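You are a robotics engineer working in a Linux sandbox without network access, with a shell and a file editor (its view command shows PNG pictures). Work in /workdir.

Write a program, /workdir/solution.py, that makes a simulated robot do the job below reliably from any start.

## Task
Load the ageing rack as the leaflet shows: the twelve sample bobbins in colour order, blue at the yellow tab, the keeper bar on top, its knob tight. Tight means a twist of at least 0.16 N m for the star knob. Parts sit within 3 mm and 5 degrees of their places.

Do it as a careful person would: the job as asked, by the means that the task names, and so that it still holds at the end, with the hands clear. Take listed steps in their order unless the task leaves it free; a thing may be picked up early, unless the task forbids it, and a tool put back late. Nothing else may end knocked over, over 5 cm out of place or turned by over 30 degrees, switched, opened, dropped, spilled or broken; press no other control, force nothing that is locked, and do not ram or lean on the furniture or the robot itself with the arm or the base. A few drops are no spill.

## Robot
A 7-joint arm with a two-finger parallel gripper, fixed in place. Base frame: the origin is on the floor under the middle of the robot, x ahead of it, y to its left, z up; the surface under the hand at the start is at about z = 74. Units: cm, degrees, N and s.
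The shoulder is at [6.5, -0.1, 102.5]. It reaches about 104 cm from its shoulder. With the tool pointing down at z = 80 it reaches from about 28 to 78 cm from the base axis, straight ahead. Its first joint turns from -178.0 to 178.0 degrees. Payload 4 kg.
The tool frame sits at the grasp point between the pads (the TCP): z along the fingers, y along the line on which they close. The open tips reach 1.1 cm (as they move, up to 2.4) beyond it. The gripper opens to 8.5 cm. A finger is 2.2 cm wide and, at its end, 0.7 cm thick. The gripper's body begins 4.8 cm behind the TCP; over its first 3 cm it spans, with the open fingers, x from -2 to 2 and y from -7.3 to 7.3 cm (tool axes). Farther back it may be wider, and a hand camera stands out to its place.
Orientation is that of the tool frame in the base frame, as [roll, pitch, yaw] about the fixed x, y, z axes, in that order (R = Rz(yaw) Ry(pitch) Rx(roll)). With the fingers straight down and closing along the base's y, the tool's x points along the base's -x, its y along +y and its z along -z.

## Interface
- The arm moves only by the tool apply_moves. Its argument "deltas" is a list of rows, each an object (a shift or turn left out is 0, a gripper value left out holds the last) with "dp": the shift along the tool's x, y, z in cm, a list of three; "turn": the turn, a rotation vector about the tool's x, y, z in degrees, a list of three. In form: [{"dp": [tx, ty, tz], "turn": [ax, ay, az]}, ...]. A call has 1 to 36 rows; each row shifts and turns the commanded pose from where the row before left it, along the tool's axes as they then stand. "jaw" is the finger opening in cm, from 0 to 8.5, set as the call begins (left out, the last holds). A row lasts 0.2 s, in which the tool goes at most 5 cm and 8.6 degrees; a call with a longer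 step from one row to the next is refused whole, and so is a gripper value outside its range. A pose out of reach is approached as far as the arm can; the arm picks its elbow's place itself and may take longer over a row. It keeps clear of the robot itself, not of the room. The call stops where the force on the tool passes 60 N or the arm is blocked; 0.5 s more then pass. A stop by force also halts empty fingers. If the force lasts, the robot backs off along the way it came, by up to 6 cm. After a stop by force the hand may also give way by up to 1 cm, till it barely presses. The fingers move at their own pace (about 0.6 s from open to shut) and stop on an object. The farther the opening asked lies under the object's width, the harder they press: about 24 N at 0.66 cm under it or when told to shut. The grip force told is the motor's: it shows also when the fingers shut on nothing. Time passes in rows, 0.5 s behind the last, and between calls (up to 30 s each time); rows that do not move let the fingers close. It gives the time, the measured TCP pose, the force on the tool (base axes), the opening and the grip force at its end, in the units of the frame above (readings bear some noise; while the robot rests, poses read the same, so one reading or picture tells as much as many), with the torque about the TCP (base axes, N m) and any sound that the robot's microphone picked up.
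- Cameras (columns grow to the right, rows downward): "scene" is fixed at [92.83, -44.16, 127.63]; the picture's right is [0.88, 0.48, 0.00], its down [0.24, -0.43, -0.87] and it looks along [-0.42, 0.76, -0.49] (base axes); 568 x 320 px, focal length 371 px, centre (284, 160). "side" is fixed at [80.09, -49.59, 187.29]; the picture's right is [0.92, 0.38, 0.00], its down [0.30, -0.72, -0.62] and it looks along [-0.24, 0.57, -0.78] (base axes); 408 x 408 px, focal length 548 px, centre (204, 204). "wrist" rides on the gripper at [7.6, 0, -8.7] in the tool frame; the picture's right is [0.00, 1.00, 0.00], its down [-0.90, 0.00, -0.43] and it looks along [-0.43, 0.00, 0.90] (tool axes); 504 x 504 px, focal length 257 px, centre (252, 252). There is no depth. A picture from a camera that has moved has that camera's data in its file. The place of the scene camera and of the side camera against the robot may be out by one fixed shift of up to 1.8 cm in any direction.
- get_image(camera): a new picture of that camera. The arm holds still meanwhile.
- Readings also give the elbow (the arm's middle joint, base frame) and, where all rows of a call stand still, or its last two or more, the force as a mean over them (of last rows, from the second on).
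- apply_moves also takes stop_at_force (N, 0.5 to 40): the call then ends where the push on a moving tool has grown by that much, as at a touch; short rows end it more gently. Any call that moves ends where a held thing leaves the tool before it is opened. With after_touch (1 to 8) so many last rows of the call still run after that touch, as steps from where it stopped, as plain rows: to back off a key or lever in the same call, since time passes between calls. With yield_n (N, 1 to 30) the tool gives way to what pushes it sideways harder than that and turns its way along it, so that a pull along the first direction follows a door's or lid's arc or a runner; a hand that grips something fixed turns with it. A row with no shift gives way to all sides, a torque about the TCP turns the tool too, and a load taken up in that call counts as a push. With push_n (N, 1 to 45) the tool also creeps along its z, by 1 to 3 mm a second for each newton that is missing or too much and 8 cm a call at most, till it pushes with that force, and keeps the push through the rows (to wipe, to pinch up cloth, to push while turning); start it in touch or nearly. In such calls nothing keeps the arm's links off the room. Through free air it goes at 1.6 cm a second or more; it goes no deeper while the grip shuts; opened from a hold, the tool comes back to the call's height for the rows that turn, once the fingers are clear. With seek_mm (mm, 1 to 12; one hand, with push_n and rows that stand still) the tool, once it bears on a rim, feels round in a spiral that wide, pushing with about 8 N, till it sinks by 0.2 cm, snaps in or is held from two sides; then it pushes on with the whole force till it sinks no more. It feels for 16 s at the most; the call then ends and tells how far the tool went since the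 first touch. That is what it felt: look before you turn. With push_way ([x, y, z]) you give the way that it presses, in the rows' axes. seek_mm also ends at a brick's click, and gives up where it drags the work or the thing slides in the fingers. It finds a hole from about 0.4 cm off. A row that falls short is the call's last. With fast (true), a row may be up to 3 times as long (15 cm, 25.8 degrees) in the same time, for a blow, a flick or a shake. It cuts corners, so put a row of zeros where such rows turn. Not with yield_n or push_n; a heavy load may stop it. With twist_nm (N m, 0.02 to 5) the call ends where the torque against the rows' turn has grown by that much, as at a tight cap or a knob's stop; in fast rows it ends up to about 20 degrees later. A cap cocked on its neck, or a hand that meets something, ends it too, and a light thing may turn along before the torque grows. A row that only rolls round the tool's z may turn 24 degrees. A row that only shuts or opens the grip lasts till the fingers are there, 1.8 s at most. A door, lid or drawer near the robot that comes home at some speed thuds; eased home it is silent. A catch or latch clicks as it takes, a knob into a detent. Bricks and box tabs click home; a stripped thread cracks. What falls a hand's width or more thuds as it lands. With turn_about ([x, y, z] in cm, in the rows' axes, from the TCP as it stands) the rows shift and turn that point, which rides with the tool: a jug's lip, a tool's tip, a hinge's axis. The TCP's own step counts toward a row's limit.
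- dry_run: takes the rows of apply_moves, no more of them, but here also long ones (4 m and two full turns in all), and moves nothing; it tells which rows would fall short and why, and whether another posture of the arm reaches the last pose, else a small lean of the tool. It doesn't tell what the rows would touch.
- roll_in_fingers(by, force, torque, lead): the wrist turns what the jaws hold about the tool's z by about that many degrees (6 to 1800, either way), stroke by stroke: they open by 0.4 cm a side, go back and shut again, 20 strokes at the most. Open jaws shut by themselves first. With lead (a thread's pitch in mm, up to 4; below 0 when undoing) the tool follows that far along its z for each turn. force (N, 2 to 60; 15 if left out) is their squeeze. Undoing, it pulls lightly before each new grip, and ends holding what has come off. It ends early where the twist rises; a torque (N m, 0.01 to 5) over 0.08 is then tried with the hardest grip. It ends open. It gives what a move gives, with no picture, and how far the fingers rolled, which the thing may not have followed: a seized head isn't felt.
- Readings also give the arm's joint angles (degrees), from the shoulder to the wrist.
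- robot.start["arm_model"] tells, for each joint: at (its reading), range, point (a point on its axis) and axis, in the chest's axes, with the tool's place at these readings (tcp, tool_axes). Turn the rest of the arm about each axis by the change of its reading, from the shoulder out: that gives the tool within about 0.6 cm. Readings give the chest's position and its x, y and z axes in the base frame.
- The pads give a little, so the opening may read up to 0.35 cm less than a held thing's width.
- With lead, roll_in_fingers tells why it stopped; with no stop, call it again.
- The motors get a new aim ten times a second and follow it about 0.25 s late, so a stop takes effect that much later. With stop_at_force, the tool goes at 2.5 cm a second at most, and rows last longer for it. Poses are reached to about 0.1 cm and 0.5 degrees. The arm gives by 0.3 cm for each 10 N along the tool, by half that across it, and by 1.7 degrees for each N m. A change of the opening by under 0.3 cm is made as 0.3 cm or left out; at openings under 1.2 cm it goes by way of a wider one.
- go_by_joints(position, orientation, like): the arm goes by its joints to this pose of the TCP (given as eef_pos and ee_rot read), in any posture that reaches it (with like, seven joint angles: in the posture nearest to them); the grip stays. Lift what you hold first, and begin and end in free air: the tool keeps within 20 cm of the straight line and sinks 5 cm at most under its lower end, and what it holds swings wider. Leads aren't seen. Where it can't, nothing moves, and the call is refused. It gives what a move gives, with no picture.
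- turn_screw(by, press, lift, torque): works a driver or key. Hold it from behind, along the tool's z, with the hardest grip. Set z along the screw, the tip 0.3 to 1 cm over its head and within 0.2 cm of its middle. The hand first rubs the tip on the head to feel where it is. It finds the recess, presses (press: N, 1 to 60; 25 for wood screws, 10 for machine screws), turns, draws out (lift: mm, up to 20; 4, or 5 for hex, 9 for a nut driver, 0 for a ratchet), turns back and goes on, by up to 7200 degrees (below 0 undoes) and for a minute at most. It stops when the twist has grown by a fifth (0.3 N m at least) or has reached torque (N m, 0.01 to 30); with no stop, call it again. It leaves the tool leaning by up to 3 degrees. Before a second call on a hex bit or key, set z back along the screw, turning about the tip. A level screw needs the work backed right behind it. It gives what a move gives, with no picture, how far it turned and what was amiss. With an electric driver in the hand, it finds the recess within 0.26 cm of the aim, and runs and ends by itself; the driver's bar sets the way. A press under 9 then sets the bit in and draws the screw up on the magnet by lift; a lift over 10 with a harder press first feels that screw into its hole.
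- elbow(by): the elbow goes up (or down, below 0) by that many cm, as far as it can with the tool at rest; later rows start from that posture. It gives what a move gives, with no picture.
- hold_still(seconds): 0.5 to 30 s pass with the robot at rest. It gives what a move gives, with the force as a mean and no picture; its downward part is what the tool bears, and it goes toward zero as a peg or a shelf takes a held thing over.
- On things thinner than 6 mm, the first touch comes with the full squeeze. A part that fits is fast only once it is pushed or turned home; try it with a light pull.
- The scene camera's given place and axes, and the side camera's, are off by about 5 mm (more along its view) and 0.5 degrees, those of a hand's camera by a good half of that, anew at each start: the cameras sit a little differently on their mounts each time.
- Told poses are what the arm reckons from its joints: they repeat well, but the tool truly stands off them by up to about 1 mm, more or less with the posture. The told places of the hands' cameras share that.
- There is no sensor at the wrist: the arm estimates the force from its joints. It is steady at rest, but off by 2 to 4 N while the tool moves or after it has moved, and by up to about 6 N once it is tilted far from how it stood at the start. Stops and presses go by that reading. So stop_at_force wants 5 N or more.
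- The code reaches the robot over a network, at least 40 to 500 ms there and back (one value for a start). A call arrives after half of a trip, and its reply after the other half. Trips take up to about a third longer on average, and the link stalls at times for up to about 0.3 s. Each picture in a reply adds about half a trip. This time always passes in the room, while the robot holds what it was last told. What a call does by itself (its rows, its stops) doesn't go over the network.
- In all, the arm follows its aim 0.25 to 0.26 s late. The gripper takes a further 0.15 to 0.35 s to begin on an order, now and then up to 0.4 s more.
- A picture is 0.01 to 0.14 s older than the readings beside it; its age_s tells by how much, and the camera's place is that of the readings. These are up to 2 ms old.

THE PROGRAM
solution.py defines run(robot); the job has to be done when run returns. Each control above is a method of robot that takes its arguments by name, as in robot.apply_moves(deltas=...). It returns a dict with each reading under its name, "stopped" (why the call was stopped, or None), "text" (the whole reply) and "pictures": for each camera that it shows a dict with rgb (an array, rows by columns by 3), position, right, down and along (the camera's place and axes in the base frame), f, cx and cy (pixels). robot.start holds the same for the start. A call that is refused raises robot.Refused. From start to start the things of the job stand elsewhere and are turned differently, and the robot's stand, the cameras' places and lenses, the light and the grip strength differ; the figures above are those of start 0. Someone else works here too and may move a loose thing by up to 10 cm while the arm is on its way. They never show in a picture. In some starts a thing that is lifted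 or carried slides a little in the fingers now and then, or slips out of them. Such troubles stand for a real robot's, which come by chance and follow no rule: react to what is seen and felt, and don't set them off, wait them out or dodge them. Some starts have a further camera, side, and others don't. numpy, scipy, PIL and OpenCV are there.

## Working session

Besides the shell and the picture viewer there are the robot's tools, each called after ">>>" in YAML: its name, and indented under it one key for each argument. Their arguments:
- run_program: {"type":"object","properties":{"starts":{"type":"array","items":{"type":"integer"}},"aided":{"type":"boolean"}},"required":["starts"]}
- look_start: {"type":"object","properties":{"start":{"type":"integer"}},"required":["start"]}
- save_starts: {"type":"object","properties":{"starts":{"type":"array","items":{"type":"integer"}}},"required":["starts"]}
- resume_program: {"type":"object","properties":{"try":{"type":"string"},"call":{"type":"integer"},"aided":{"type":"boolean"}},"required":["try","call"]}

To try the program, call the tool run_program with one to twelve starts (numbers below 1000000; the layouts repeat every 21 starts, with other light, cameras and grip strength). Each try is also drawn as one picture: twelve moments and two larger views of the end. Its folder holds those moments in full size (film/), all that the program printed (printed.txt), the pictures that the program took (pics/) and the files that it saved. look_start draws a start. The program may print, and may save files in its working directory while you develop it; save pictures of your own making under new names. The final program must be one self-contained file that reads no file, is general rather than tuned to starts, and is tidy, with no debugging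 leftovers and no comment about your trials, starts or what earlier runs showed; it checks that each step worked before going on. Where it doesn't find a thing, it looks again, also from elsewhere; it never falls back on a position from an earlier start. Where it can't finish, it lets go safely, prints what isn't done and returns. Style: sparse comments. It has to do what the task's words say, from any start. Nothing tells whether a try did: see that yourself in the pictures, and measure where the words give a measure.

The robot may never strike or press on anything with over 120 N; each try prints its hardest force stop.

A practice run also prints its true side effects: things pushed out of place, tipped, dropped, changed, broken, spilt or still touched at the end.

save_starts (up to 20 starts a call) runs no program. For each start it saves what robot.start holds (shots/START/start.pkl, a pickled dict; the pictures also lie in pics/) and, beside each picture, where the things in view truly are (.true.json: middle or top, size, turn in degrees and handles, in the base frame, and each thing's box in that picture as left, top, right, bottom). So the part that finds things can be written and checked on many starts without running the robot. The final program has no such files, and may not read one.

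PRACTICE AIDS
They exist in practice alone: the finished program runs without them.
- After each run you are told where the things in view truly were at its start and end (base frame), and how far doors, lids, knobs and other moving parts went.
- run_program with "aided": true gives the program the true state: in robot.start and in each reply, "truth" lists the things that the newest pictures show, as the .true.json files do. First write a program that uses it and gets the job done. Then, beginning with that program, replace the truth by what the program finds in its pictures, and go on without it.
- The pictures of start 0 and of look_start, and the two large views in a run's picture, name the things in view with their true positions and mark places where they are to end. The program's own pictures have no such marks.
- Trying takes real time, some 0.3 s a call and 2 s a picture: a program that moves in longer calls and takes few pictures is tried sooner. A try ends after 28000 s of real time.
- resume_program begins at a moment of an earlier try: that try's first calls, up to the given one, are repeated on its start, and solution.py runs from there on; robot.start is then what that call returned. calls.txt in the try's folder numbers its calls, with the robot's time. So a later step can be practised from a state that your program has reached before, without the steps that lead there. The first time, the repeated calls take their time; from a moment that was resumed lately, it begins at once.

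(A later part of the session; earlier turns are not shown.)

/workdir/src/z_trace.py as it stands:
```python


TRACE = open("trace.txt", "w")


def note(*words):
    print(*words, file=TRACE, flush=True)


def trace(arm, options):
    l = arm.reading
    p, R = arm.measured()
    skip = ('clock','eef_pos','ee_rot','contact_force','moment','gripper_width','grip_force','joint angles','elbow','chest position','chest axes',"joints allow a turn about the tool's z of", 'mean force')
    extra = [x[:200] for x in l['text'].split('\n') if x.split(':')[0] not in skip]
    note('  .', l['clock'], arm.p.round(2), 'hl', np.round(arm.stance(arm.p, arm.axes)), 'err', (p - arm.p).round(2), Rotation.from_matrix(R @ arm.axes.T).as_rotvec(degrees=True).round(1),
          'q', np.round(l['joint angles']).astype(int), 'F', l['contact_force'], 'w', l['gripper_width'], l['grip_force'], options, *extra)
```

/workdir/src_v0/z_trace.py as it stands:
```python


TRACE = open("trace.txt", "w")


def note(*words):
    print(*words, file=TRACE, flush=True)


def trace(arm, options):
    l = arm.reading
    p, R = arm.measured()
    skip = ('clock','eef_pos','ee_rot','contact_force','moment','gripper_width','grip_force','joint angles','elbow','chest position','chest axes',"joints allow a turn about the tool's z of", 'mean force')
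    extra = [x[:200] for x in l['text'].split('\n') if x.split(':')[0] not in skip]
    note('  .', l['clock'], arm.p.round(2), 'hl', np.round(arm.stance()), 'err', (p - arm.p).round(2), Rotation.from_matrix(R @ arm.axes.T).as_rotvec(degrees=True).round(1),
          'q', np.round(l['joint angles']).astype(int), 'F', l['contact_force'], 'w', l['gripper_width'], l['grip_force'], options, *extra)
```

View /workdir/runs/010_start1/film.png

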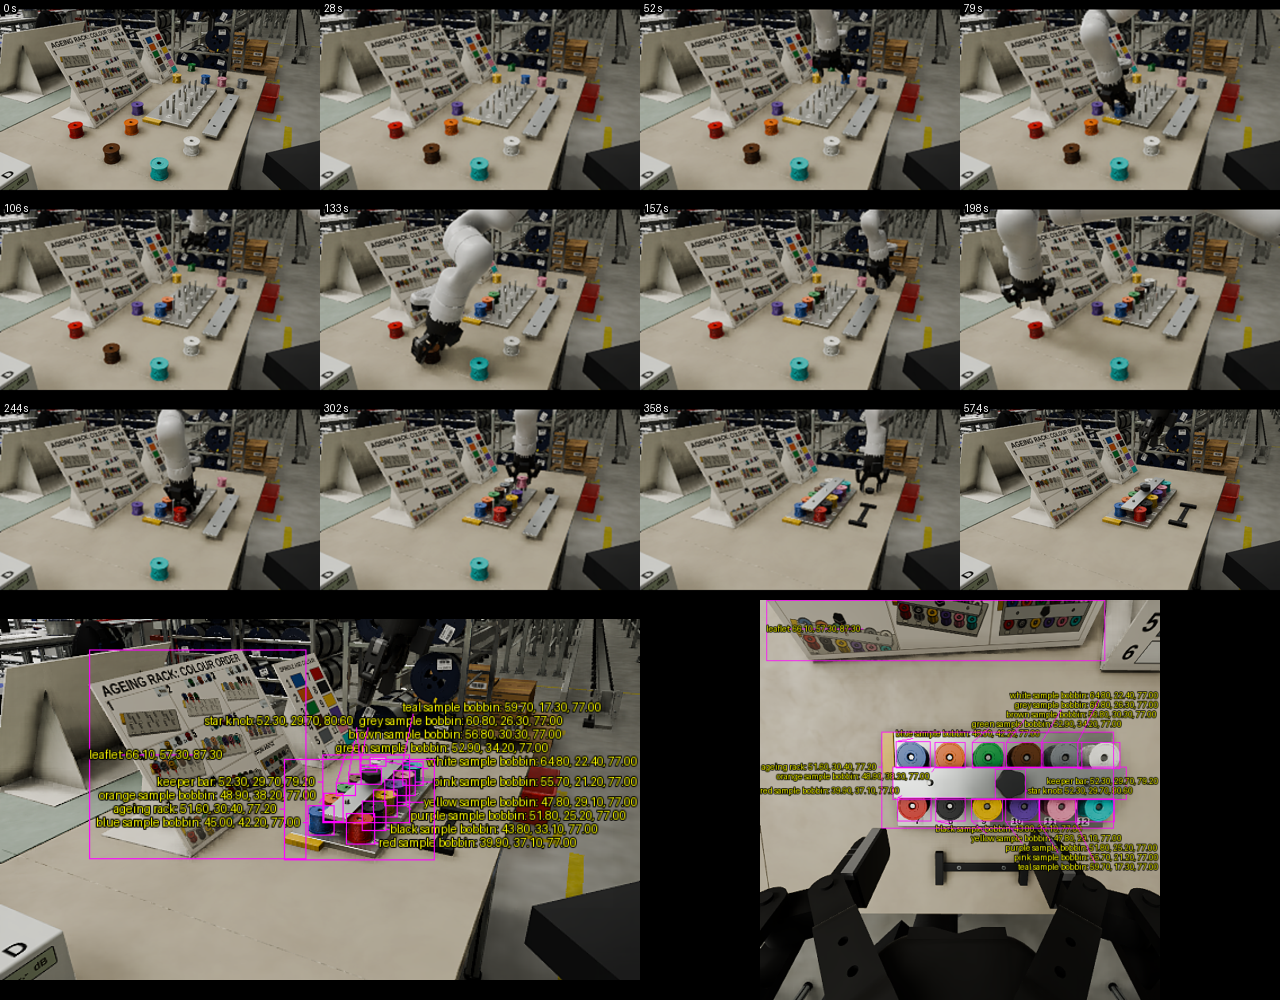

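```bash
cd /workdir; wc -l src/*.py; grep -v '^  \.' runs/010_start1/trace.txt | grep -v '^  bobbin.* 0\.[0-2][0-9]*$' | sed 's/np.float64//g; s/array//g' | cut -c1-170 | awk '{printf "%s | ", $0} /^seated|^found|^rack/{print ""}' | cut -c1-900; grep '^  \.' runs/010_start1/trace.txt | tail -22 | cut -c1-260
```

```text
  266 src/a_core.py
  312 src/b_view.py
  178 src/c_parts.py
  634 src/d_job.py
  115 src/x_aided.py
  109 src/x_drop.py
   12 src/x_knob.py
   16 src/z_trace.py
 1642 total
choose ((0.0, inf), ([45., 30., -0.])) | travel ((1.37), inf, 5.0, None) | choose ((0.0, inf), ([45., 30., -0.])) | travel ((1.37), inf, 5.0, None) | choose ((0.0, inf), ([45., 30., -0.])) | travel ((1.37), inf, 5.0, None) | choose ((0.0, inf), ([45., 30., -0.])) | travel ((1.37), inf, 5.0, None) | choose ((0.0, inf), ([45., 30., -0.])) | travel ((1.37), inf, 5.0, None) | choose ((0.0, inf), ([45., 30., -0.])) | travel ((1.37), inf, 5.0, None) | choose ((0.0, inf), ([45., 30., -0.])) | travel ((1.37), inf, 5.0, None) | rack [52.36 29.75 75.11] -45.09 [ 0.05  0.11 -0.25 -0.13 -0.07 -0.08] 61 | 
choose ((0.0, 5.0), ([115.,  25.,  -0.])) | travel ((0.59), 6.51, 5.0, None) | choose ((0.0, 8.57), ([45.,  0., -0.])) | travel ((0.59), 6.43, 5.0, None) | choose ((0.0, 11.34), ([-45.,  25.,  -0.])) | travel ((0.76), 10.15, 5.0, None) | choose ((0.0, 2.88), ([-45.,  25.,  -0.])) | travel ((0.44), 4.39, 5.0, None) | choose ((0.0, 3.31), ([-45.,  25.,  -0.])) | travel ((0.44), 3.91, 5.0, None) | choose ((0.0, 2.9), ([-45.,  25.,  -0.])) | travel ((0.44), 3.91, 5.0, None) | rack [52.32 29.71 75.09] -45.08 [ 0.08  0.21 -0.23 -0.07 -0.1  -0.08] 111 | 
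  bobbin green 0.0 nan |   bobbin yellow 0.2 nan |   bobbin red 0.1 nan |   bobbin blue 0.2 nan |   bobbin purple 0.1 nan |   bobbin pink 0.4 nan |   bobbin white 0.6 nan |   bobbin orange 0.0 nan |   bobbin teal 0.3 nan |   bobbin grey 0.5 nan |   bobbin brown 0.4 nan |   bobbin black 0.2 nan |   knob 0.75 [56.1  7.6 74.9] [0.02 0.03 0.03] | found [('blue', [25.9, 0.1, 0.6]), ('orange', [-26.5, 7.3, 0.6]), ('green', [41.4, 12.7, 0.6]), ('brown', [-40.2, 4.5, 0.6]), ('grey', [27.6, -16.4, 0.6]), ('white', [-28 | 
choose (((0.11), 1.36), ([-75.,  25.,  -0.])) | travel ((0.44), 4.42, 5.0, None) | choose ((0.63, 0.58), ([-45.,  25.,  -0.])) | travel ((0.4), 1.51, 7.9, None) | in hand blue [-0.04  0.11  0.01] 0.83 free [-0.11  0.11 -0.07] 1.8 0.87 | slide on blue -0.01 | seated? blue [-0.05  0.04 -0.18] 0.88 | 
choose (((0.03), 2.9), ([15., 25., -0.])) | travel ((0.47), 4.31, 5.0, None) | choose ((0.62, 0.59), ([-45.,  25.,  -0.])) | travel ((0.4), 2.15, 7.9, None) | in hand orange [ 0.01  0.03 -0.  ] 0.84 free [-0.02  0.03 -0.04] 1.1 0.85 | slide on orange -0.0 | seated? orange [-0.09 -0.01 -0.13] 0.95 | 
choose (((0.32), 2.2), ([-15.,  35.,  -0.])) | travel ((0.47), 3.41, 5.0, None) | choose ((0.45, 0.72), ([-55.,  35.,  -0.])) | travel ((0.4), 2.2, 7.9, None) | in hand green [ 0.07  0.04 -0.01] 0.93 free [0.09 0.04 0.01] 0.3 0.93 | slide on green -0.04 | seated? green [-0.01 -0.   -0.15] 1.0 | 
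choose (((0.01), 5.03), ([35., 25., -0.])) | travel ((0.47), 3.2, 5.0, None) | choose ((0.58, 0.61), ([-45.,  25.,  -0.])) | travel ((0.4), 1.9, 7.9, None) | in hand brown [0.01 0.07 0.06] 0.78 free [-0.06  0.07 -0.04] 2.2 0.81 | slide on brown 0.04 | seated? brown [-0.21 -0.01 -0.17] 0.77 | 
choose (((0.07), 1.28), ([-65.,  25.,  -0.])) | travel ((0.47), 3.2, 5.0, None) | choose ((0.53, 0.64), ([-45.,  25.,  -0.])) | travel ((0.4), 1.52, 7.9, None) | in hand grey [0.03 0.04 0.02] 0.83 free [-0.07  0.05 -0.1 ] 2.8 0.85 | slide on grey 0.03 | seated? grey [-0.12  0.03 -0.08] 0.93 | 
choose (((0.06), 3.88), ([ 5., 25., -0.])) | travel ((0.47), 3.49, 5.0, None) | choose ((0.44, 0.71), ([-45.,  25.,  -0.])) | travel ((0.4), 1.5, 7.9, None) | in hand white [0.09 0.05 0.04] 0.82 free [ 0.04  0.05 -0.01] 1.0 0.83 | slide on white 0.05 | seated? white [-0.13  0.03 -0.01] 0.9 | 
choose (((5.82), -0.17), ([ 5., 35., -0.])) | travel ((0.57), 1.44, 11.0, None) | choose ((0.64, 0.6), ([-35.,  35.,  -0.])) | travel ((0.41), 1.53, 7.9, None) | in hand red [ 0.01  0.07 -0.07] 0.98 free [-0.    0.07 -0.07] 0.3 0.98 | slide on red 2.84 | in hand red [ 0.02 -0.03  0.04] 1.0 free [ 0.   -0.03  0.03] 0.5 0.98 | slide on red -0.0 | seated? red [-0.12  0.   -0.27] 0.96 | 
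choose (((0.01), 4.14), ([-35.,  25.,  -0.])) | travel ((0.47), 3.24, 5.0, None) | choose ((0.86, 0.42), ([-45.,  25.,  -0.])) | travel ((0.4), 2.0, 7.9, None) | in hand black [0.01 0.05 0.07] 0.79 free [-0.12  0.05 -0.09] 3.4 0.79 | slide on black 3.01 | in hand black [-0.02 -0.03 -0.07] 0.78 free [-0.03 -0.03 -0.09] 0.4 0.78 | slide on black 0.22 | seated? black [-0.08  0.   -0.05] 0.74 | 
choose (((0.01), 1.15), ([-15.,  25.,  -0.])) | travel ((0.47), 4.12, 5.0, None) | choose ((0.53, 0.66), ([-35.,  25.,  -0.])) | travel ((0.4), 1.5, 7.9, None) | in hand yellow [0.   0.06 0.06] 0.9 free [-0.09  0.07 -0.04] 2.3 0.88 | slide on yellow 0.05 | seated? yellow [-0.1   0.   -0.13] 0.99 | 
choose (((0.0), 2.01), ([15., 25., -0.])) | travel ((0.47), 4.96, 5.0, None) | choose ((0.99, 0.34), ([-45.,  25.,  -0.])) | travel ((0.4), 1.51, 7.9, None) | in hand purple [0.   0.06 0.02] 0.88 free [-0.04  0.06 -0.03] 0.9 0.88 | slide on purple 0.05 | seated? purple [-0.07  0.04 -0.08] 0.99 | 
choose (((0.04), 4.13), ([-45.,  25.,  -0.])) | travel ((0.47), 3.61, 5.0, None) | choose ((0.64, 0.61), ([-25.,  25.,  -0.])) | travel ((0.4), 2.18, 7.9, None) | in hand pink [0.07 0.06 0.  ] 0.9 free [-0.01  0.07 -0.08] 2.0 0.92 | slide on pink 0.01 | seated? pink [-0.11  0.06 -0.04] 0.99 | 
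choose (((0.05), 14.7), ([25., 25., -0.])) | travel ((0.47), 3.72, 5.0, None) | choose ((1.01, 0.33), ([-45.,  25.,  -0.])) | travel ((0.4), 2.05, 7.9, None) | in hand teal [ 0.09  0.04 -0.01] 0.88 free [ 0.05  0.04 -0.05] 0.9 0.9 | slide on teal 0.01 | seated? teal [-0.08  0.06 -0.04] 1.0 | 
choose (((0.24), 1.34), ([-45.,  25.,  -0.])) | travel ((0.5), 3.9, 5.0, None) | choose ((1.23, 0.2), ([-45.,  25.,  -0.])) | travel ((0.45), 2.65, 9.0, None) | in hand keeper bar [ 0.01  0.05 -0.08] 0.86 free [ 0.    0.05 -0.1 ] 0.5 0.88 | slide on keeper bar -0.1 | seated? keeper bar [-0.03 -0.02 -0.02] 0.91 | 
choose (((0.01), 1.52), ([-18.,   0.,  -0.])) | travel ((0.45), 5.38, 5.0, None) |   knob 0.61 [56.1  7.5 74.9] [0.1 0.1 0.1] |   knob 0.53 [56.1  7.6 74.9] [0.06 0.06 0.06] | choose ((0.72, 0.52), ([45.,  0., -0.])) | travel ((0.25), 1.51, 5.0, None) | in hand knob [ 0.   -0.03 -0.01] 0.94 free [ 0.03 -0.03  0.03] 0.3 0.94 | knob on stud 0.52 | choose ((0.19, 12.87), ([45., 17., -0.])) | travel ((0.77), 7.36, 5.0, None) | choose ((0.12, 11.75), ([45., 25., -0.])) | travel ((0.92), 13.16, 5.0, None) | choose ((0.0, 5.96), ([45., 25., -0.])) | travel ((0.85), 7.47, 5.0, None) | choose ((0.16, 6.77), ([45., 17., -0.])) | travel ((0.79), 7.48, 5.0, None) | knob 2322.0 True [-0.03 -0.03 -0.  ] 0.83 3.1 | 
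  . 347.6 [52.01 29.99 80.7 ] hl [-44.  25.  -0.] err [0.11 0.04 0.16] [ 0.5 -0.2 -0.3] q [ 61  49  25  87   8  46 -94] F [0.1, 0.0, 2.9] w 4.4 42.3 {'stop_at_force': 7}
  . 349.5 [52.01 29.99 80.7 ] hl [-44.  25.  -0.] err [ 0.05 -0.02  0.16] [ 0.5 -0.2 -0.2] q [ 61  49  25  87   8  46 -94] F [0.4, -0.8, 0.5] w 5.36 0.1 {'jaw': 5.300000000000001}
  . 350.9 [52.01 29.99 88.7 ] hl [-44.  25.  -0.] err [ 0.11 -0.11  0.05] [ 0.1 -0.1 -0.2] q [ 61  43  26  83   9  56 -91] F [-0.5, -1.7, -0.1] w 5.36 0.0 {}
  . 353.6 [56.08  7.55 85.09] hl [-18.   0.   0.] err [-0.02 -0.14 -0.12] [ 0.3 -0.1 -0.4] q [ 10  38   3  91  -2  51 -24] F [0.1, 1.3, 1.4] w 5.88 0.1 {'jaw': 5.86}
  . 355.1 [56.14  7.67 80.71] hl [-17.  -0.  -0.] err [ 0.04 -0.01 -0.08] [ 0.2  0.3 -0.2] q [ 10  42   2  92  -2  46 -24] F [0.2, -0.7, 0.6] w 5.88 0.1 {}
  . 357.7 [56.07  7.57 76.66] hl [-17.   0.  -0.] err [-0.02 -0.04 -0.06] [-0.1  0.1 -0.2] q [ 10  46   2  94  -2  40 -24] F [1.0, -0.4, 0.3] w 5.88 0.1 {'stop_at_force': 8}
  . 359.5 [56.07  7.57 76.66] hl [-17.   0.  -0.] err [-0.05 -0.05 -0.08] [ 0.3  0.  -0.1] q [ 10  46   2  94  -3  40 -24] F [0.9, -0.4, -0.7] w 3.72 41.6 {'jaw': 0.0}
  . 360.8 [56.07  7.57 81.21] hl [-17.   0.  -0.] err [-0.05 -0.09 -0.03] [ 0.3  0.  -0.1] q [ 10  41   2  93  -2  46 -24] F [0.3, -1.2, -0.7] w 3.72 41.6 {}
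  . 364.1 [52.26 29.65 84.48] hl [45.  0. -0.] err [ 0.12 -0.08  0.02] [ 0.3 -0.  -0.5] q [ 25  44 -13  81  11  56   4] F [0.1, -0.1, -0.9] w 3.72 41.1 {}
  . 365.5 [52.17 29.72 83.68] hl [45. -0.  0.] err [ 0.11 -0.04  0.03] [ 0.4 -0.1 -0.1] q [ 25  45 -13  81  11  55   4] F [-0.7, -0.4, 0.1] w 3.72 41.6 {}
  . 367.1 [52.17 29.72 82.11] hl [45. -0.  0.] err [ 0.07 -0.04  0.81] [ 0.1 -0.3 -0. ] q [ 25  45 -13  82  11  54   4] F [0.7, -0.9, -0.9] w 3.72 41.5 {'stop_at_force': 7} stopped in row 4: the force on the tool changed by as much as was asked; the commanded 
  . 368.3 [52.24 29.68 82.92] hl [45.  0. -0.] err [0. 0. 0.] [0. 0. 0.] q [ 25  45 -13  82  11  54   4] F [-1.9, -2.2, 6.5] w 3.72 41.7 {'push_n': 6}
  . 418.5 [52.29 29.74 82.76] hl [-135.   -0.    1.] err [0. 0. 0.] [0. 0. 0.] q [  52   48   35   83  -30   58 -146] F [1.1, -1.0, -0.1] w 5.56 0.1 {'roll_in_fingers': {'by': 720, 'lead': 1.25, 'torque': 0.28, 'force': 20}} fingers rolled: 720.0 strokes: 5
  . 478.1 [52.38 29.76 82.61] hl [-136.    1.    1.] err [0. 0. 0.] [0. 0. 0.] q [  53   49   36   82  -30   59 -146] F [-0.5, -0.2, 1.7] w 5.56 0.0 {'roll_in_fingers': {'by': 720, 'lead': 1.25, 'torque': 0.28, 'force': 20}} fingers rolled: 720.0 strokes: 5
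  . 547.5 [52.27 29.82 82.48] hl [-47.   1.  -1.] err [0. 0. 0.] [0. 0. 0.] q [ 42  46  15  81 -12  55 -71] F [-0.7, 0.4, -0.1] w 5.56 0.0 {'roll_in_fingers': {'by': 720, 'lead': 1.25, 'torque': 0.28, 'force': 20}} fingers rolled: 682.0 strokes: 6 stopped: the
  . 559.6 [52.25 29.84 82.5 ] hl [-48.   1.  -1.] err [0. 0. 0.] [0. 0. 0.] q [ 42  46  15  81 -12  55 -72] F [0.1, 0.9, 0.4] w 5.56 0.0 {'roll_in_fingers': {'by': 720, 'lead': 1.25, 'torque': 0.28, 'force': 20}} fingers rolled: 0.0 strokes: 2 stopped: the twi
  . 561.1 [52.25 29.84 90.5 ] hl [-48.   1.  -1.] err [ 0.01 -0.06  0.09] [ 0.1 -0.1  0. ] q [ 42  40  16  76 -10  66 -73] F [0.3, -1.4, -0.3] w 5.56 0.0 {}
  . 564.8 [36.25 24.98 91.55] hl [45. 17. -0.] err [ 0.   -0.07  0.04] [-0.1 -0.2  0.2] q [ 29  12 -10 124   1  27   6] F [-0.5, 2.5, -0.1] w 8.52 0.1 {'jaw': 8.5}
  . 567.1 [48.62 14.72 90.99] hl [45. 25. -0.] err [ 0.07 -0.08  0.07] [-0.   0.1  0.2] q [ -8  20 -22 120 -18  22  49] F [-0.4, 2.2, 0.3] w 8.52 0.0 {'jaw': 8.5}
  . 569.3 [56.41 23.9  90.99] hl [45. 25. -0.] err [ 0.01 -0.05 -0.01] [-0.   0.1  0.3] q [ 11  29 -12 102 -10  27  33] F [1.0, 0.8, 0.0] w 8.52 0.1 {'jaw': 8.5}
  . 571.5 [45.45 32.74 91.55] hl [45. 17. -0.] err [ 0.03 -0.05  0.08] [ 0.  -0.3  0.2] q [ 37  25  -2 104  -2  34   8] F [0.6, 2.0, 0.1] w 8.52 0.0 {'jaw': 8.5}
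  . 573.5 [45.45 32.74 97.89] hl [45. 17. -0.] err [-0.02 -0.05  0.04] [ 0.  -0.3  0.1] q [37 20 -2 98 -1 45  7] F [0.4, 0.9, 0.6] w 8.52 0.0 {}
```

```bash
cd /workdir && for n in red black yellow; do grep -B1 -A7 -m1 "in hand $n" runs/010_start1/trace.txt | cut -c1-230; echo; done
```

```text
  . 208.3 [39.89 37.08 82.59] hl [-35.  35.   0.] err [ 0.1   0.07 -0.  ] [-0.1 -0.1 -0.1] q [  82   48   24   93   22   50 -115] F [2.0, -1.2, -0.3] w 4.36 41.6 {}
in hand red [ 0.01  0.07 -0.07] 0.98 free [-0.    0.07 -0.07] 0.3 0.98
  . 209.7 [39.82 37.08 81.96] hl [-35.  35.  -0.] err [0.06 0.11 0.04] [-0.1 -0.2 -0.2] q [  82   49   24   93   22   50 -115] F [0.9, -1.3, 0.3] w 4.36 41.8 {}
  . 211.3 [39.82 37.08 77.66] hl [-35.  35.  -0.] err [-0.02  0.02  3.14] [-0.1 -0.  -0.1] q [  82   50   24   93   22   48 -116] F [-2.2, -3.0, -0.3] w 4.36 41.7 {'stop_at_force': 7} stopped in row 5: the force on the tool change
slide on red 2.84
  . 212.4 [39.8  37.1  81.96] hl [-35.  35.  -0.] err [0.17 0.06 0.  ] [ 0.1 -0.2  0. ] q [  82   49   24   93   22   50 -115] F [0.8, -3.3, -1.3] w 4.36 41.7 {}
in hand red [ 0.02 -0.03  0.04] 1.0 free [ 0.   -0.03  0.03] 0.5 0.98
  . 213.7 [39.72 37.07 81.92] hl [-35.  35.  -0.] err [0.16 0.13 0.06] [ 0.2  0.2 -0. ] q [  82   48   24   93   21   50 -115] F [1.3, -2.7, -1.2] w 4.36 41.6 {}
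  . 216.6 [39.72 37.07 77.61] hl [-35.  35.  -0.] err [0.09 0.06 0.31] [0.2 0.1 0.1] q [  82   53   24   94   21   45 -117] F [-2.0, -3.8, 3.7] w 4.36 41.9 {'stop_at_force': 7}

  . 235.7 [43.76 33.2  82.62] hl [-45.  25.  -0.] err [0.13 0.05 0.  ] [ 0.3 -0.1 -0.4] q [  68   44   20   92   14   50 -108] F [0.2, -0.7, 1.0] w 4.28 41.2 {}
in hand black [0.01 0.05 0.07] 0.79 free [-0.12  0.05 -0.09] 3.4 0.79
  . 237.0 [43.66 33.19 81.85] hl [-45.  25.  -0.] err [0.15 0.02 0.02] [ 0.3  0.1 -0.4] q [  68   45   20   92   14   50 -108] F [2.4, -1.5, -0.1] w 4.28 42.0 {}
  . 238.6 [43.66 33.19 77.58] hl [-45.  25.  -0.] err [0.08 0.03 3.28] [ 0.3  0.1 -0.4] q [  68   46   20   92   14   48 -108] F [0.7, -1.7, -0.6] w 4.28 41.4 {'stop_at_force': 7} stopped in row 5: the force on the tool changed by
slide on black 3.01
  . 239.5 [43.74 33.22 81.85] hl [-45.  25.  -0.] err [ 0.12  0.   -0.02] [0. 0. 0.] q [  68   46   20   92   14   50 -108] F [1.0, -2.2, 0.4] w 4.28 41.5 {}
in hand black [-0.02 -0.03 -0.07] 0.78 free [-0.03 -0.03 -0.09] 0.4 0.78
  . 240.8 [43.66 33.21 81.95] hl [-45.  25.  -0.] err [ 0.1   0.01 -0.06] [-0.1 -0.1 -0.1] q [  68   45   20   92   14   50 -108] F [1.8, -2.1, 0.0] w 4.28 41.3 {}
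  . 243.9 [43.66 33.21 77.73] hl [-45.  25.  -0.] err [0.04 0.01 0.41] [-0.1 -0.1 -0. ] q [  68   49   20   93   14   45 -110] F [-0.1, -0.8, -1.4] w 4.28 41.0 {'stop_at_force': 7} stopped in row 11: the force on the tool changed 

  . 260.4 [47.76 29.17 82.71] hl [-35.  25.  -0.] err [ 0.1   0.05 -0.07] [-0.1 -0.1  0.3] q [ 63  42  21  99  17  39 -96] F [1.9, -2.5, 0.5] w 4.24 41.8 {}
in hand yellow [0.   0.06 0.06] 0.9 free [-0.09  0.07 -0.04] 2.3 0.88
  . 261.7 [47.7  29.18 82.02] hl [-35.  25.  -0.] err [ 0.05 -0.04 -0.06] [0.1 0.2 0.3] q [ 63  42  21  99  17  38 -95] F [0.5, -2.2, 1.4] w 4.24 41.7 {}
  . 264.9 [47.7  29.18 77.76] hl [-35.  25.  -0.] err [0.03 0.01 0.24] [0.1 0.2 0.3] q [ 63  47  21 100  17  33 -97] F [-0.4, -1.9, 1.4] w 4.24 41.6 {'stop_at_force': 7} stopped in row 11: the force on the tool changed by as much 
slide on yellow 0.05
  . 266.0 [47.73 29.19 78.  ] hl [-35.  25.  -0.] err [ 0.09 -0.05 -0.01] [0. 0. 0.] q [ 63  47  21 100  17  33 -97] F [-0.2, -1.4, 0.3] w 5.16 0.0 {'jaw': 5.140000000000001}
  . 267.4 [47.73 29.19 86.  ] hl [-35.  25.  -0.] err [ 0.05 -0.06  0.06] [-0.  -0.  -0.1] q [ 63  38  21  97  16  44 -93] F [1.1, -2.2, 0.9] w 5.16 0.1 {}
seated? yellow [-0.1   0.   -0.13] 0.99
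choose ((np.float64(0.0), 2.01), array([15., 25., -0.]))
```

```bash
cd /workdir && cat mk.sh && wc -l src/*.py && cat src/a_core.py
```

```text
cd /workdir; cat src/[a-d]_*.py src/z_trace.py "$@" > solution.py; python -c "import ast;ast.parse(open('solution.py').read())"; wc -l solution.py
  266 src/a_core.py
  312 src/b_view.py
  178 src/c_parts.py
  634 src/d_job.py
  115 src/x_aided.py
  109 src/x_drop.py
   12 src/x_knob.py
   16 src/z_trace.py
 1642 total
"""Load the ageing rack: twelve bobbins in colour order, the keeper bar, the star knob."""
import cv2
import numpy as np
from scipy import ndimage
from scipy.optimize import least_squares, linear_sum_assignment
from scipy.spatial.transform import Rotation

UP = np.array([0.0, 0.0, 1.0])
ORDER = ("blue", "orange", "green", "brown", "grey", "white",
         "red", "black", "yellow", "purple", "pink", "teal")

# Sizes in cm. The rack's frame: origin on the plate under the stud, x away from the tab.
TABLE_GUESS = 74.0
PLATE = (17.5, 7.8, 1.2)
SPINDLES = np.array([[5.6 * (k % 6 - 2.5), 3.6 if k < 6 else -3.6, 0.0] for k in range(12)])
SPINDLE_H, PIN_H, PIN_X = 3.3, 5.2, 11.2
BOBBIN_R, BOBBIN_H, BORE_R = 2.2, 3.6, 0.52
BAR = (16.5, 2.2, 0.8)
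BAR_REST, BAR_HOLE_R = 1.2, 0.46
KNOB_R, KNOB_LOBE, KNOB_H = 1.83, 0.125, 2.0
CARD_LEAN, CARDS = np.radians(28), ((21.0, 26.5), (10.0, 23.1))

CAMERA = np.array([7.6, 0.0, -8.7])
UPPER_ARM, FOREARM, WRIST = 42.1, 31.4, 31.0
LEAN = 25.0  # at this lean of the tool the hand camera looks straight down
TORQUE = 0.28


class Failed(Exception):
    """The job can't go on."""


class Retry(Exception):
    """A step went wrong; the part has to be looked for anew."""


def flat(angle):
    return np.array([np.cos(np.radians(angle)), np.sin(np.radians(angle)), 0.0])


def unit(vectors):
    return vectors / np.maximum(np.linalg.norm(vectors, axis=-1, keepdims=True), 1e-9)


def turn(vector):
    return Rotation.from_rotvec(vector, degrees=True).as_matrix()


def yawed(angle):
    return turn(UP * angle)


def tipped(axis):
    """The shortest turn that takes the vertical to an axis."""
    return Rotation.align_vectors([axis], [UP])[0].as_matrix()


def wrap(angle, period=360.0):
    return (angle + period / 2) % period - period / 2


def bearing(vector):
    return float(np.degrees(np.arctan2(vector[1], vector[0])))


def between(a, b):
    return float(np.degrees(np.arctan2(np.linalg.norm(np.cross(a, b)), np.dot(a, b))))


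def swing(axes, other):
    return float(np.degrees(Rotation.from_matrix(axes.T @ other).magnitude()))


def apart(a, b):
    return float(np.hypot(a[0] - b[0], a[1] - b[1]))


def at_height(point, z):
    return np.array([point[0], point[1], z])


def attitude(head, lean, roll=0.0):
    """Tool axes with the camera on the side `head` and the fingers leaning that way."""
    return Rotation.from_euler("ZYX", [head, -lean, 180 + roll], degrees=True).as_matrix()


# ---------------------------------------------------------------- clearance

def tip_reach(opening):
    """How far the finger tips stand beyond the TCP."""
    return np.sqrt(5.75 ** 2 - (opening / 2 - 0.55) ** 2) - 3.3


def hand_shape(opening):
    """Spheres (x, y, z, radius) in the tool frame that cover the hand and the wrist."""
    tip, spheres = tip_reach(opening), []
    outline = ((0.35, 0.75), (1.0, 0.8), (1.8, 1.2), (2.6, 1.7), (3.5, 2.3), (4.6, 3.1), (5.6, 3.1))
    for side in (-1, 1):
        for back, thick in outline:
            for x in (-0.75, 0.0, 0.75) if back < 2 else (-1.0, 0.0, 1.0):
                spheres.append((x, side * (opening / 2 + thick - 0.35), tip - back, 0.37))
        spheres += [(0, side * 5.3, -6.5, 2.0), (0, side * 5.2, -8.5, 2.0), (0, side * 2.3, -6.6, 2.0),
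                    (6.0, side * 3.0, -15.5, 2.4)]
    spheres += [(8.1, 0, -9.9, 2.1), (5.2, 0, -11.5, 1.4), (-4.6, 0, -10.0, 2.3), (0, 0, -10.5, 4.0)]
    spheres += [(0, 0, -z, 4.9) for z in (15, 19, 23, 27, 31)]
    return np.array(spheres)


def depth(spheres, axes):
    """How far a shape hangs below the TCP."""
    return float((spheres[:, 3] - spheres[:, :3] @ axes[2]).max())


def outside(*gaps):
    gaps = np.array(gaps)
    return np.linalg.norm(np.maximum(gaps, 0), axis=0) + np.minimum(gaps.max(0), 0)


def drum(centre, axes, radius, half):
    """A cylinder, as the function that gives the distances of points from it."""
    def distance(points):
        x, y, z = ((points - centre) @ axes).T
        return outside(np.hypot(x, y) - radius, abs(z) - half)
    return distance


def box(centre, axes, halves):
    return lambda points: outside(*(abs((points - centre) @ axes) - halves).T)


def wedge(foot, yaw, half_x, height):
    """A card that leans back from the middle of its lower edge, with its stand."""
    axes = yawed(yaw)

    def distance(points):
        x, y, z = ((points - foot) @ axes).T
        front = z * np.sin(CARD_LEAN) - y * np.cos(CARD_LEAN)
        return outside(abs(x) - half_x, np.maximum(front, y - 0.75 * height), z - height)
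    return distance


def distances(points, solids):
    return np.min([solid(points) for solid in solids], axis=0)


def clearance(poses, spheres, solids):
    if not solids:
        return np.inf
    points = np.concatenate([p + spheres[:, :3] @ axes.T for p, axes in poses])
    return float((distances(points, solids) - np.tile(spheres[:, 3], len(poses))).min())


# ---------------------------------------------------------------- the arm

class Arm:
    """Keeps the commanded pose (p, axes) and the last reading."""

    def __init__(self, robot):
        self.robot = robot
        self.reading = robot.start
        self.p, self.axes = self.measured()
        first_joint = robot.start["arm_model"]["point"][0]
        self.shoulder = np.array(robot.start["chest position"]) + at_height(first_joint, 0.0)

    def measured(self):
        axes = Rotation.from_euler("xyz", self.reading["ee_rot"], degrees=True).as_matrix()
        return np.array(self.reading["eef_pos"], float), axes

    @property
    def width(self):
        return self.reading["gripper_width"]

    def azimuth(self, p):
        return bearing(p - self.shoulder)

    def stance(self, p, axes):
        """A pose's heading, within half a turn of the arm's own, its lean and its roll."""
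        azimuth = self.azimuth(p)
        return np.array([azimuth + wrap(bearing(axes[:, 0]) - azimuth), np.degrees(np.arcsin(axes[2, 0])),
                         np.degrees(np.arctan2(-axes[2, 1], -axes[2, 2]))])

    def strain(self, p, axes):
        """How awkward a pose is with the elbow up: 0 at ease, infinite out of reach."""
        arm = p - WRIST * axes[:, 2] - self.shoulder
        span, radius = np.linalg.norm(arm), np.hypot(arm[0], arm[1])
        if not 27.5 < span < 72.3 or radius < 14:
            return np.inf
        along = (span ** 2 + UPPER_ARM ** 2 - FOREARM ** 2) / (2 * span)
        above = unit(np.cross(arm, np.cross(UP, arm)))
        forearm = arm * (1 - along / span) - above * np.sqrt(UPPER_ARM ** 2 - along ** 2)
        bend = between(forearm, axes[:, 2])
        twist = between(np.cross(axes[:, 2], forearm), axes[:, 1])
        excess = [(28 - bend) / 25, (bend - 104) / 6, (twist - 135) / 25, (span - 69.5) / 4, (31 - span) / 4,
                  (20 - radius) / 8]
        return float(np.maximum(excess, 0).sum())

    def rows(self, poses, step):
        rows, p, axes = [], self.p, self.axes
        for goal, goal_axes in poses:
            spin = Rotation.from_matrix(axes.T @ goal_axes).as_rotvec(degrees=True)
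            n = int(max(1, np.ceil(np.linalg.norm(goal - p) / step), np.ceil(np.linalg.norm(spin) / 8.4)))
            for k in range(n):
                shift = (axes @ turn(spin * k / n)).T @ (goal - p) / n
                rows.append({"dp": shift.tolist(), "turn": (spin / n).tolist()})
            p, axes = goal, goal_axes
        return rows

    def run(self, rows, **options):
        """Runs rows; tells whether they all ran."""
        for first in range(0, len(rows), 36):
            part = rows[first:first + 36]
            self.reading = self.robot.apply_moves(deltas=part, **options)
            for row in part:
                self.p = self.p + self.axes @ row["dp"]
                self.axes = self.axes @ turn(row["turn"])
            trace(self, options)
            p, axes = self.measured()
            if self.reading["stopped"] or "push_n" in options:
                self.p, self.axes = p, axes
                return not self.reading["stopped"]
            if np.linalg.norm(p - self.p) > 1.0 or swing(axes, self.axes) > 4:
                self.p, self.axes = p, axes
                return False
        return True

    def follow(self, poses, step=4.0, **options):
        return self.run(self.rows(poses, step), **options)

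    def shift(self, by, step=3.0, **options):
        return self.follow([(self.p + by, self.axes)], step, **options)

    def aim(self, p, axes, step=3.0, **options):
        """Moves by what the measured pose lacks of a goal."""
        now, now_axes = self.measured()
        return self.follow([(self.p + p - now, axes @ now_axes.T @ self.axes)], step, **options)

    def rest(self, count=1, **options):
        return self.run([{"dp": [0.0] * 3, "turn": [0.0] * 3}] * count, **options)

    def grip(self, opening):
        self.rest(jaw=float(opening))

    def call(self, control, **arguments):
        """Uses a control that picks its own motion."""
        self.reading = getattr(self.robot, control)(**arguments)
        self.p, self.axes = self.measured()
        trace(self, {control: arguments})

    def by_joints(self, p, head, lean):
        azimuth = self.azimuth(p)
        self.call("go_by_joints", position=p.tolist(), like=[azimuth, 10, 0, 90, 0, 55, wrap(head - azimuth)],
                  orientation=Rotation.from_matrix(attitude(head, lean)).as_euler("xyz", degrees=True).tolist())

    def raise_elbow(self):
        across = unit(np.cross(UP, self.p - WRIST * self.axes[:, 2] - self.shoulder))
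        if abs((np.array(self.reading["elbow"]) - self.shoulder) @ across) > 14:
            self.call("elbow", by=25)


def glide(stops, step):
    """Poses along straight lines through stops (p, stance), at most a step apart."""
    poses = []
    for (p0, stance0), (p1, stance1) in zip(stops, stops[1:]):
        n = int(max(1, np.ceil(np.linalg.norm(p1 - p0) / step), np.ceil(np.linalg.norm(stance1 - stance0) / (2 * step))))
        poses += [(p0 + (p1 - p0) * t, attitude(*(stance0 + (stance1 - stance0) * t))) for t in np.arange(1, n + 1) / n]
    return poses
```

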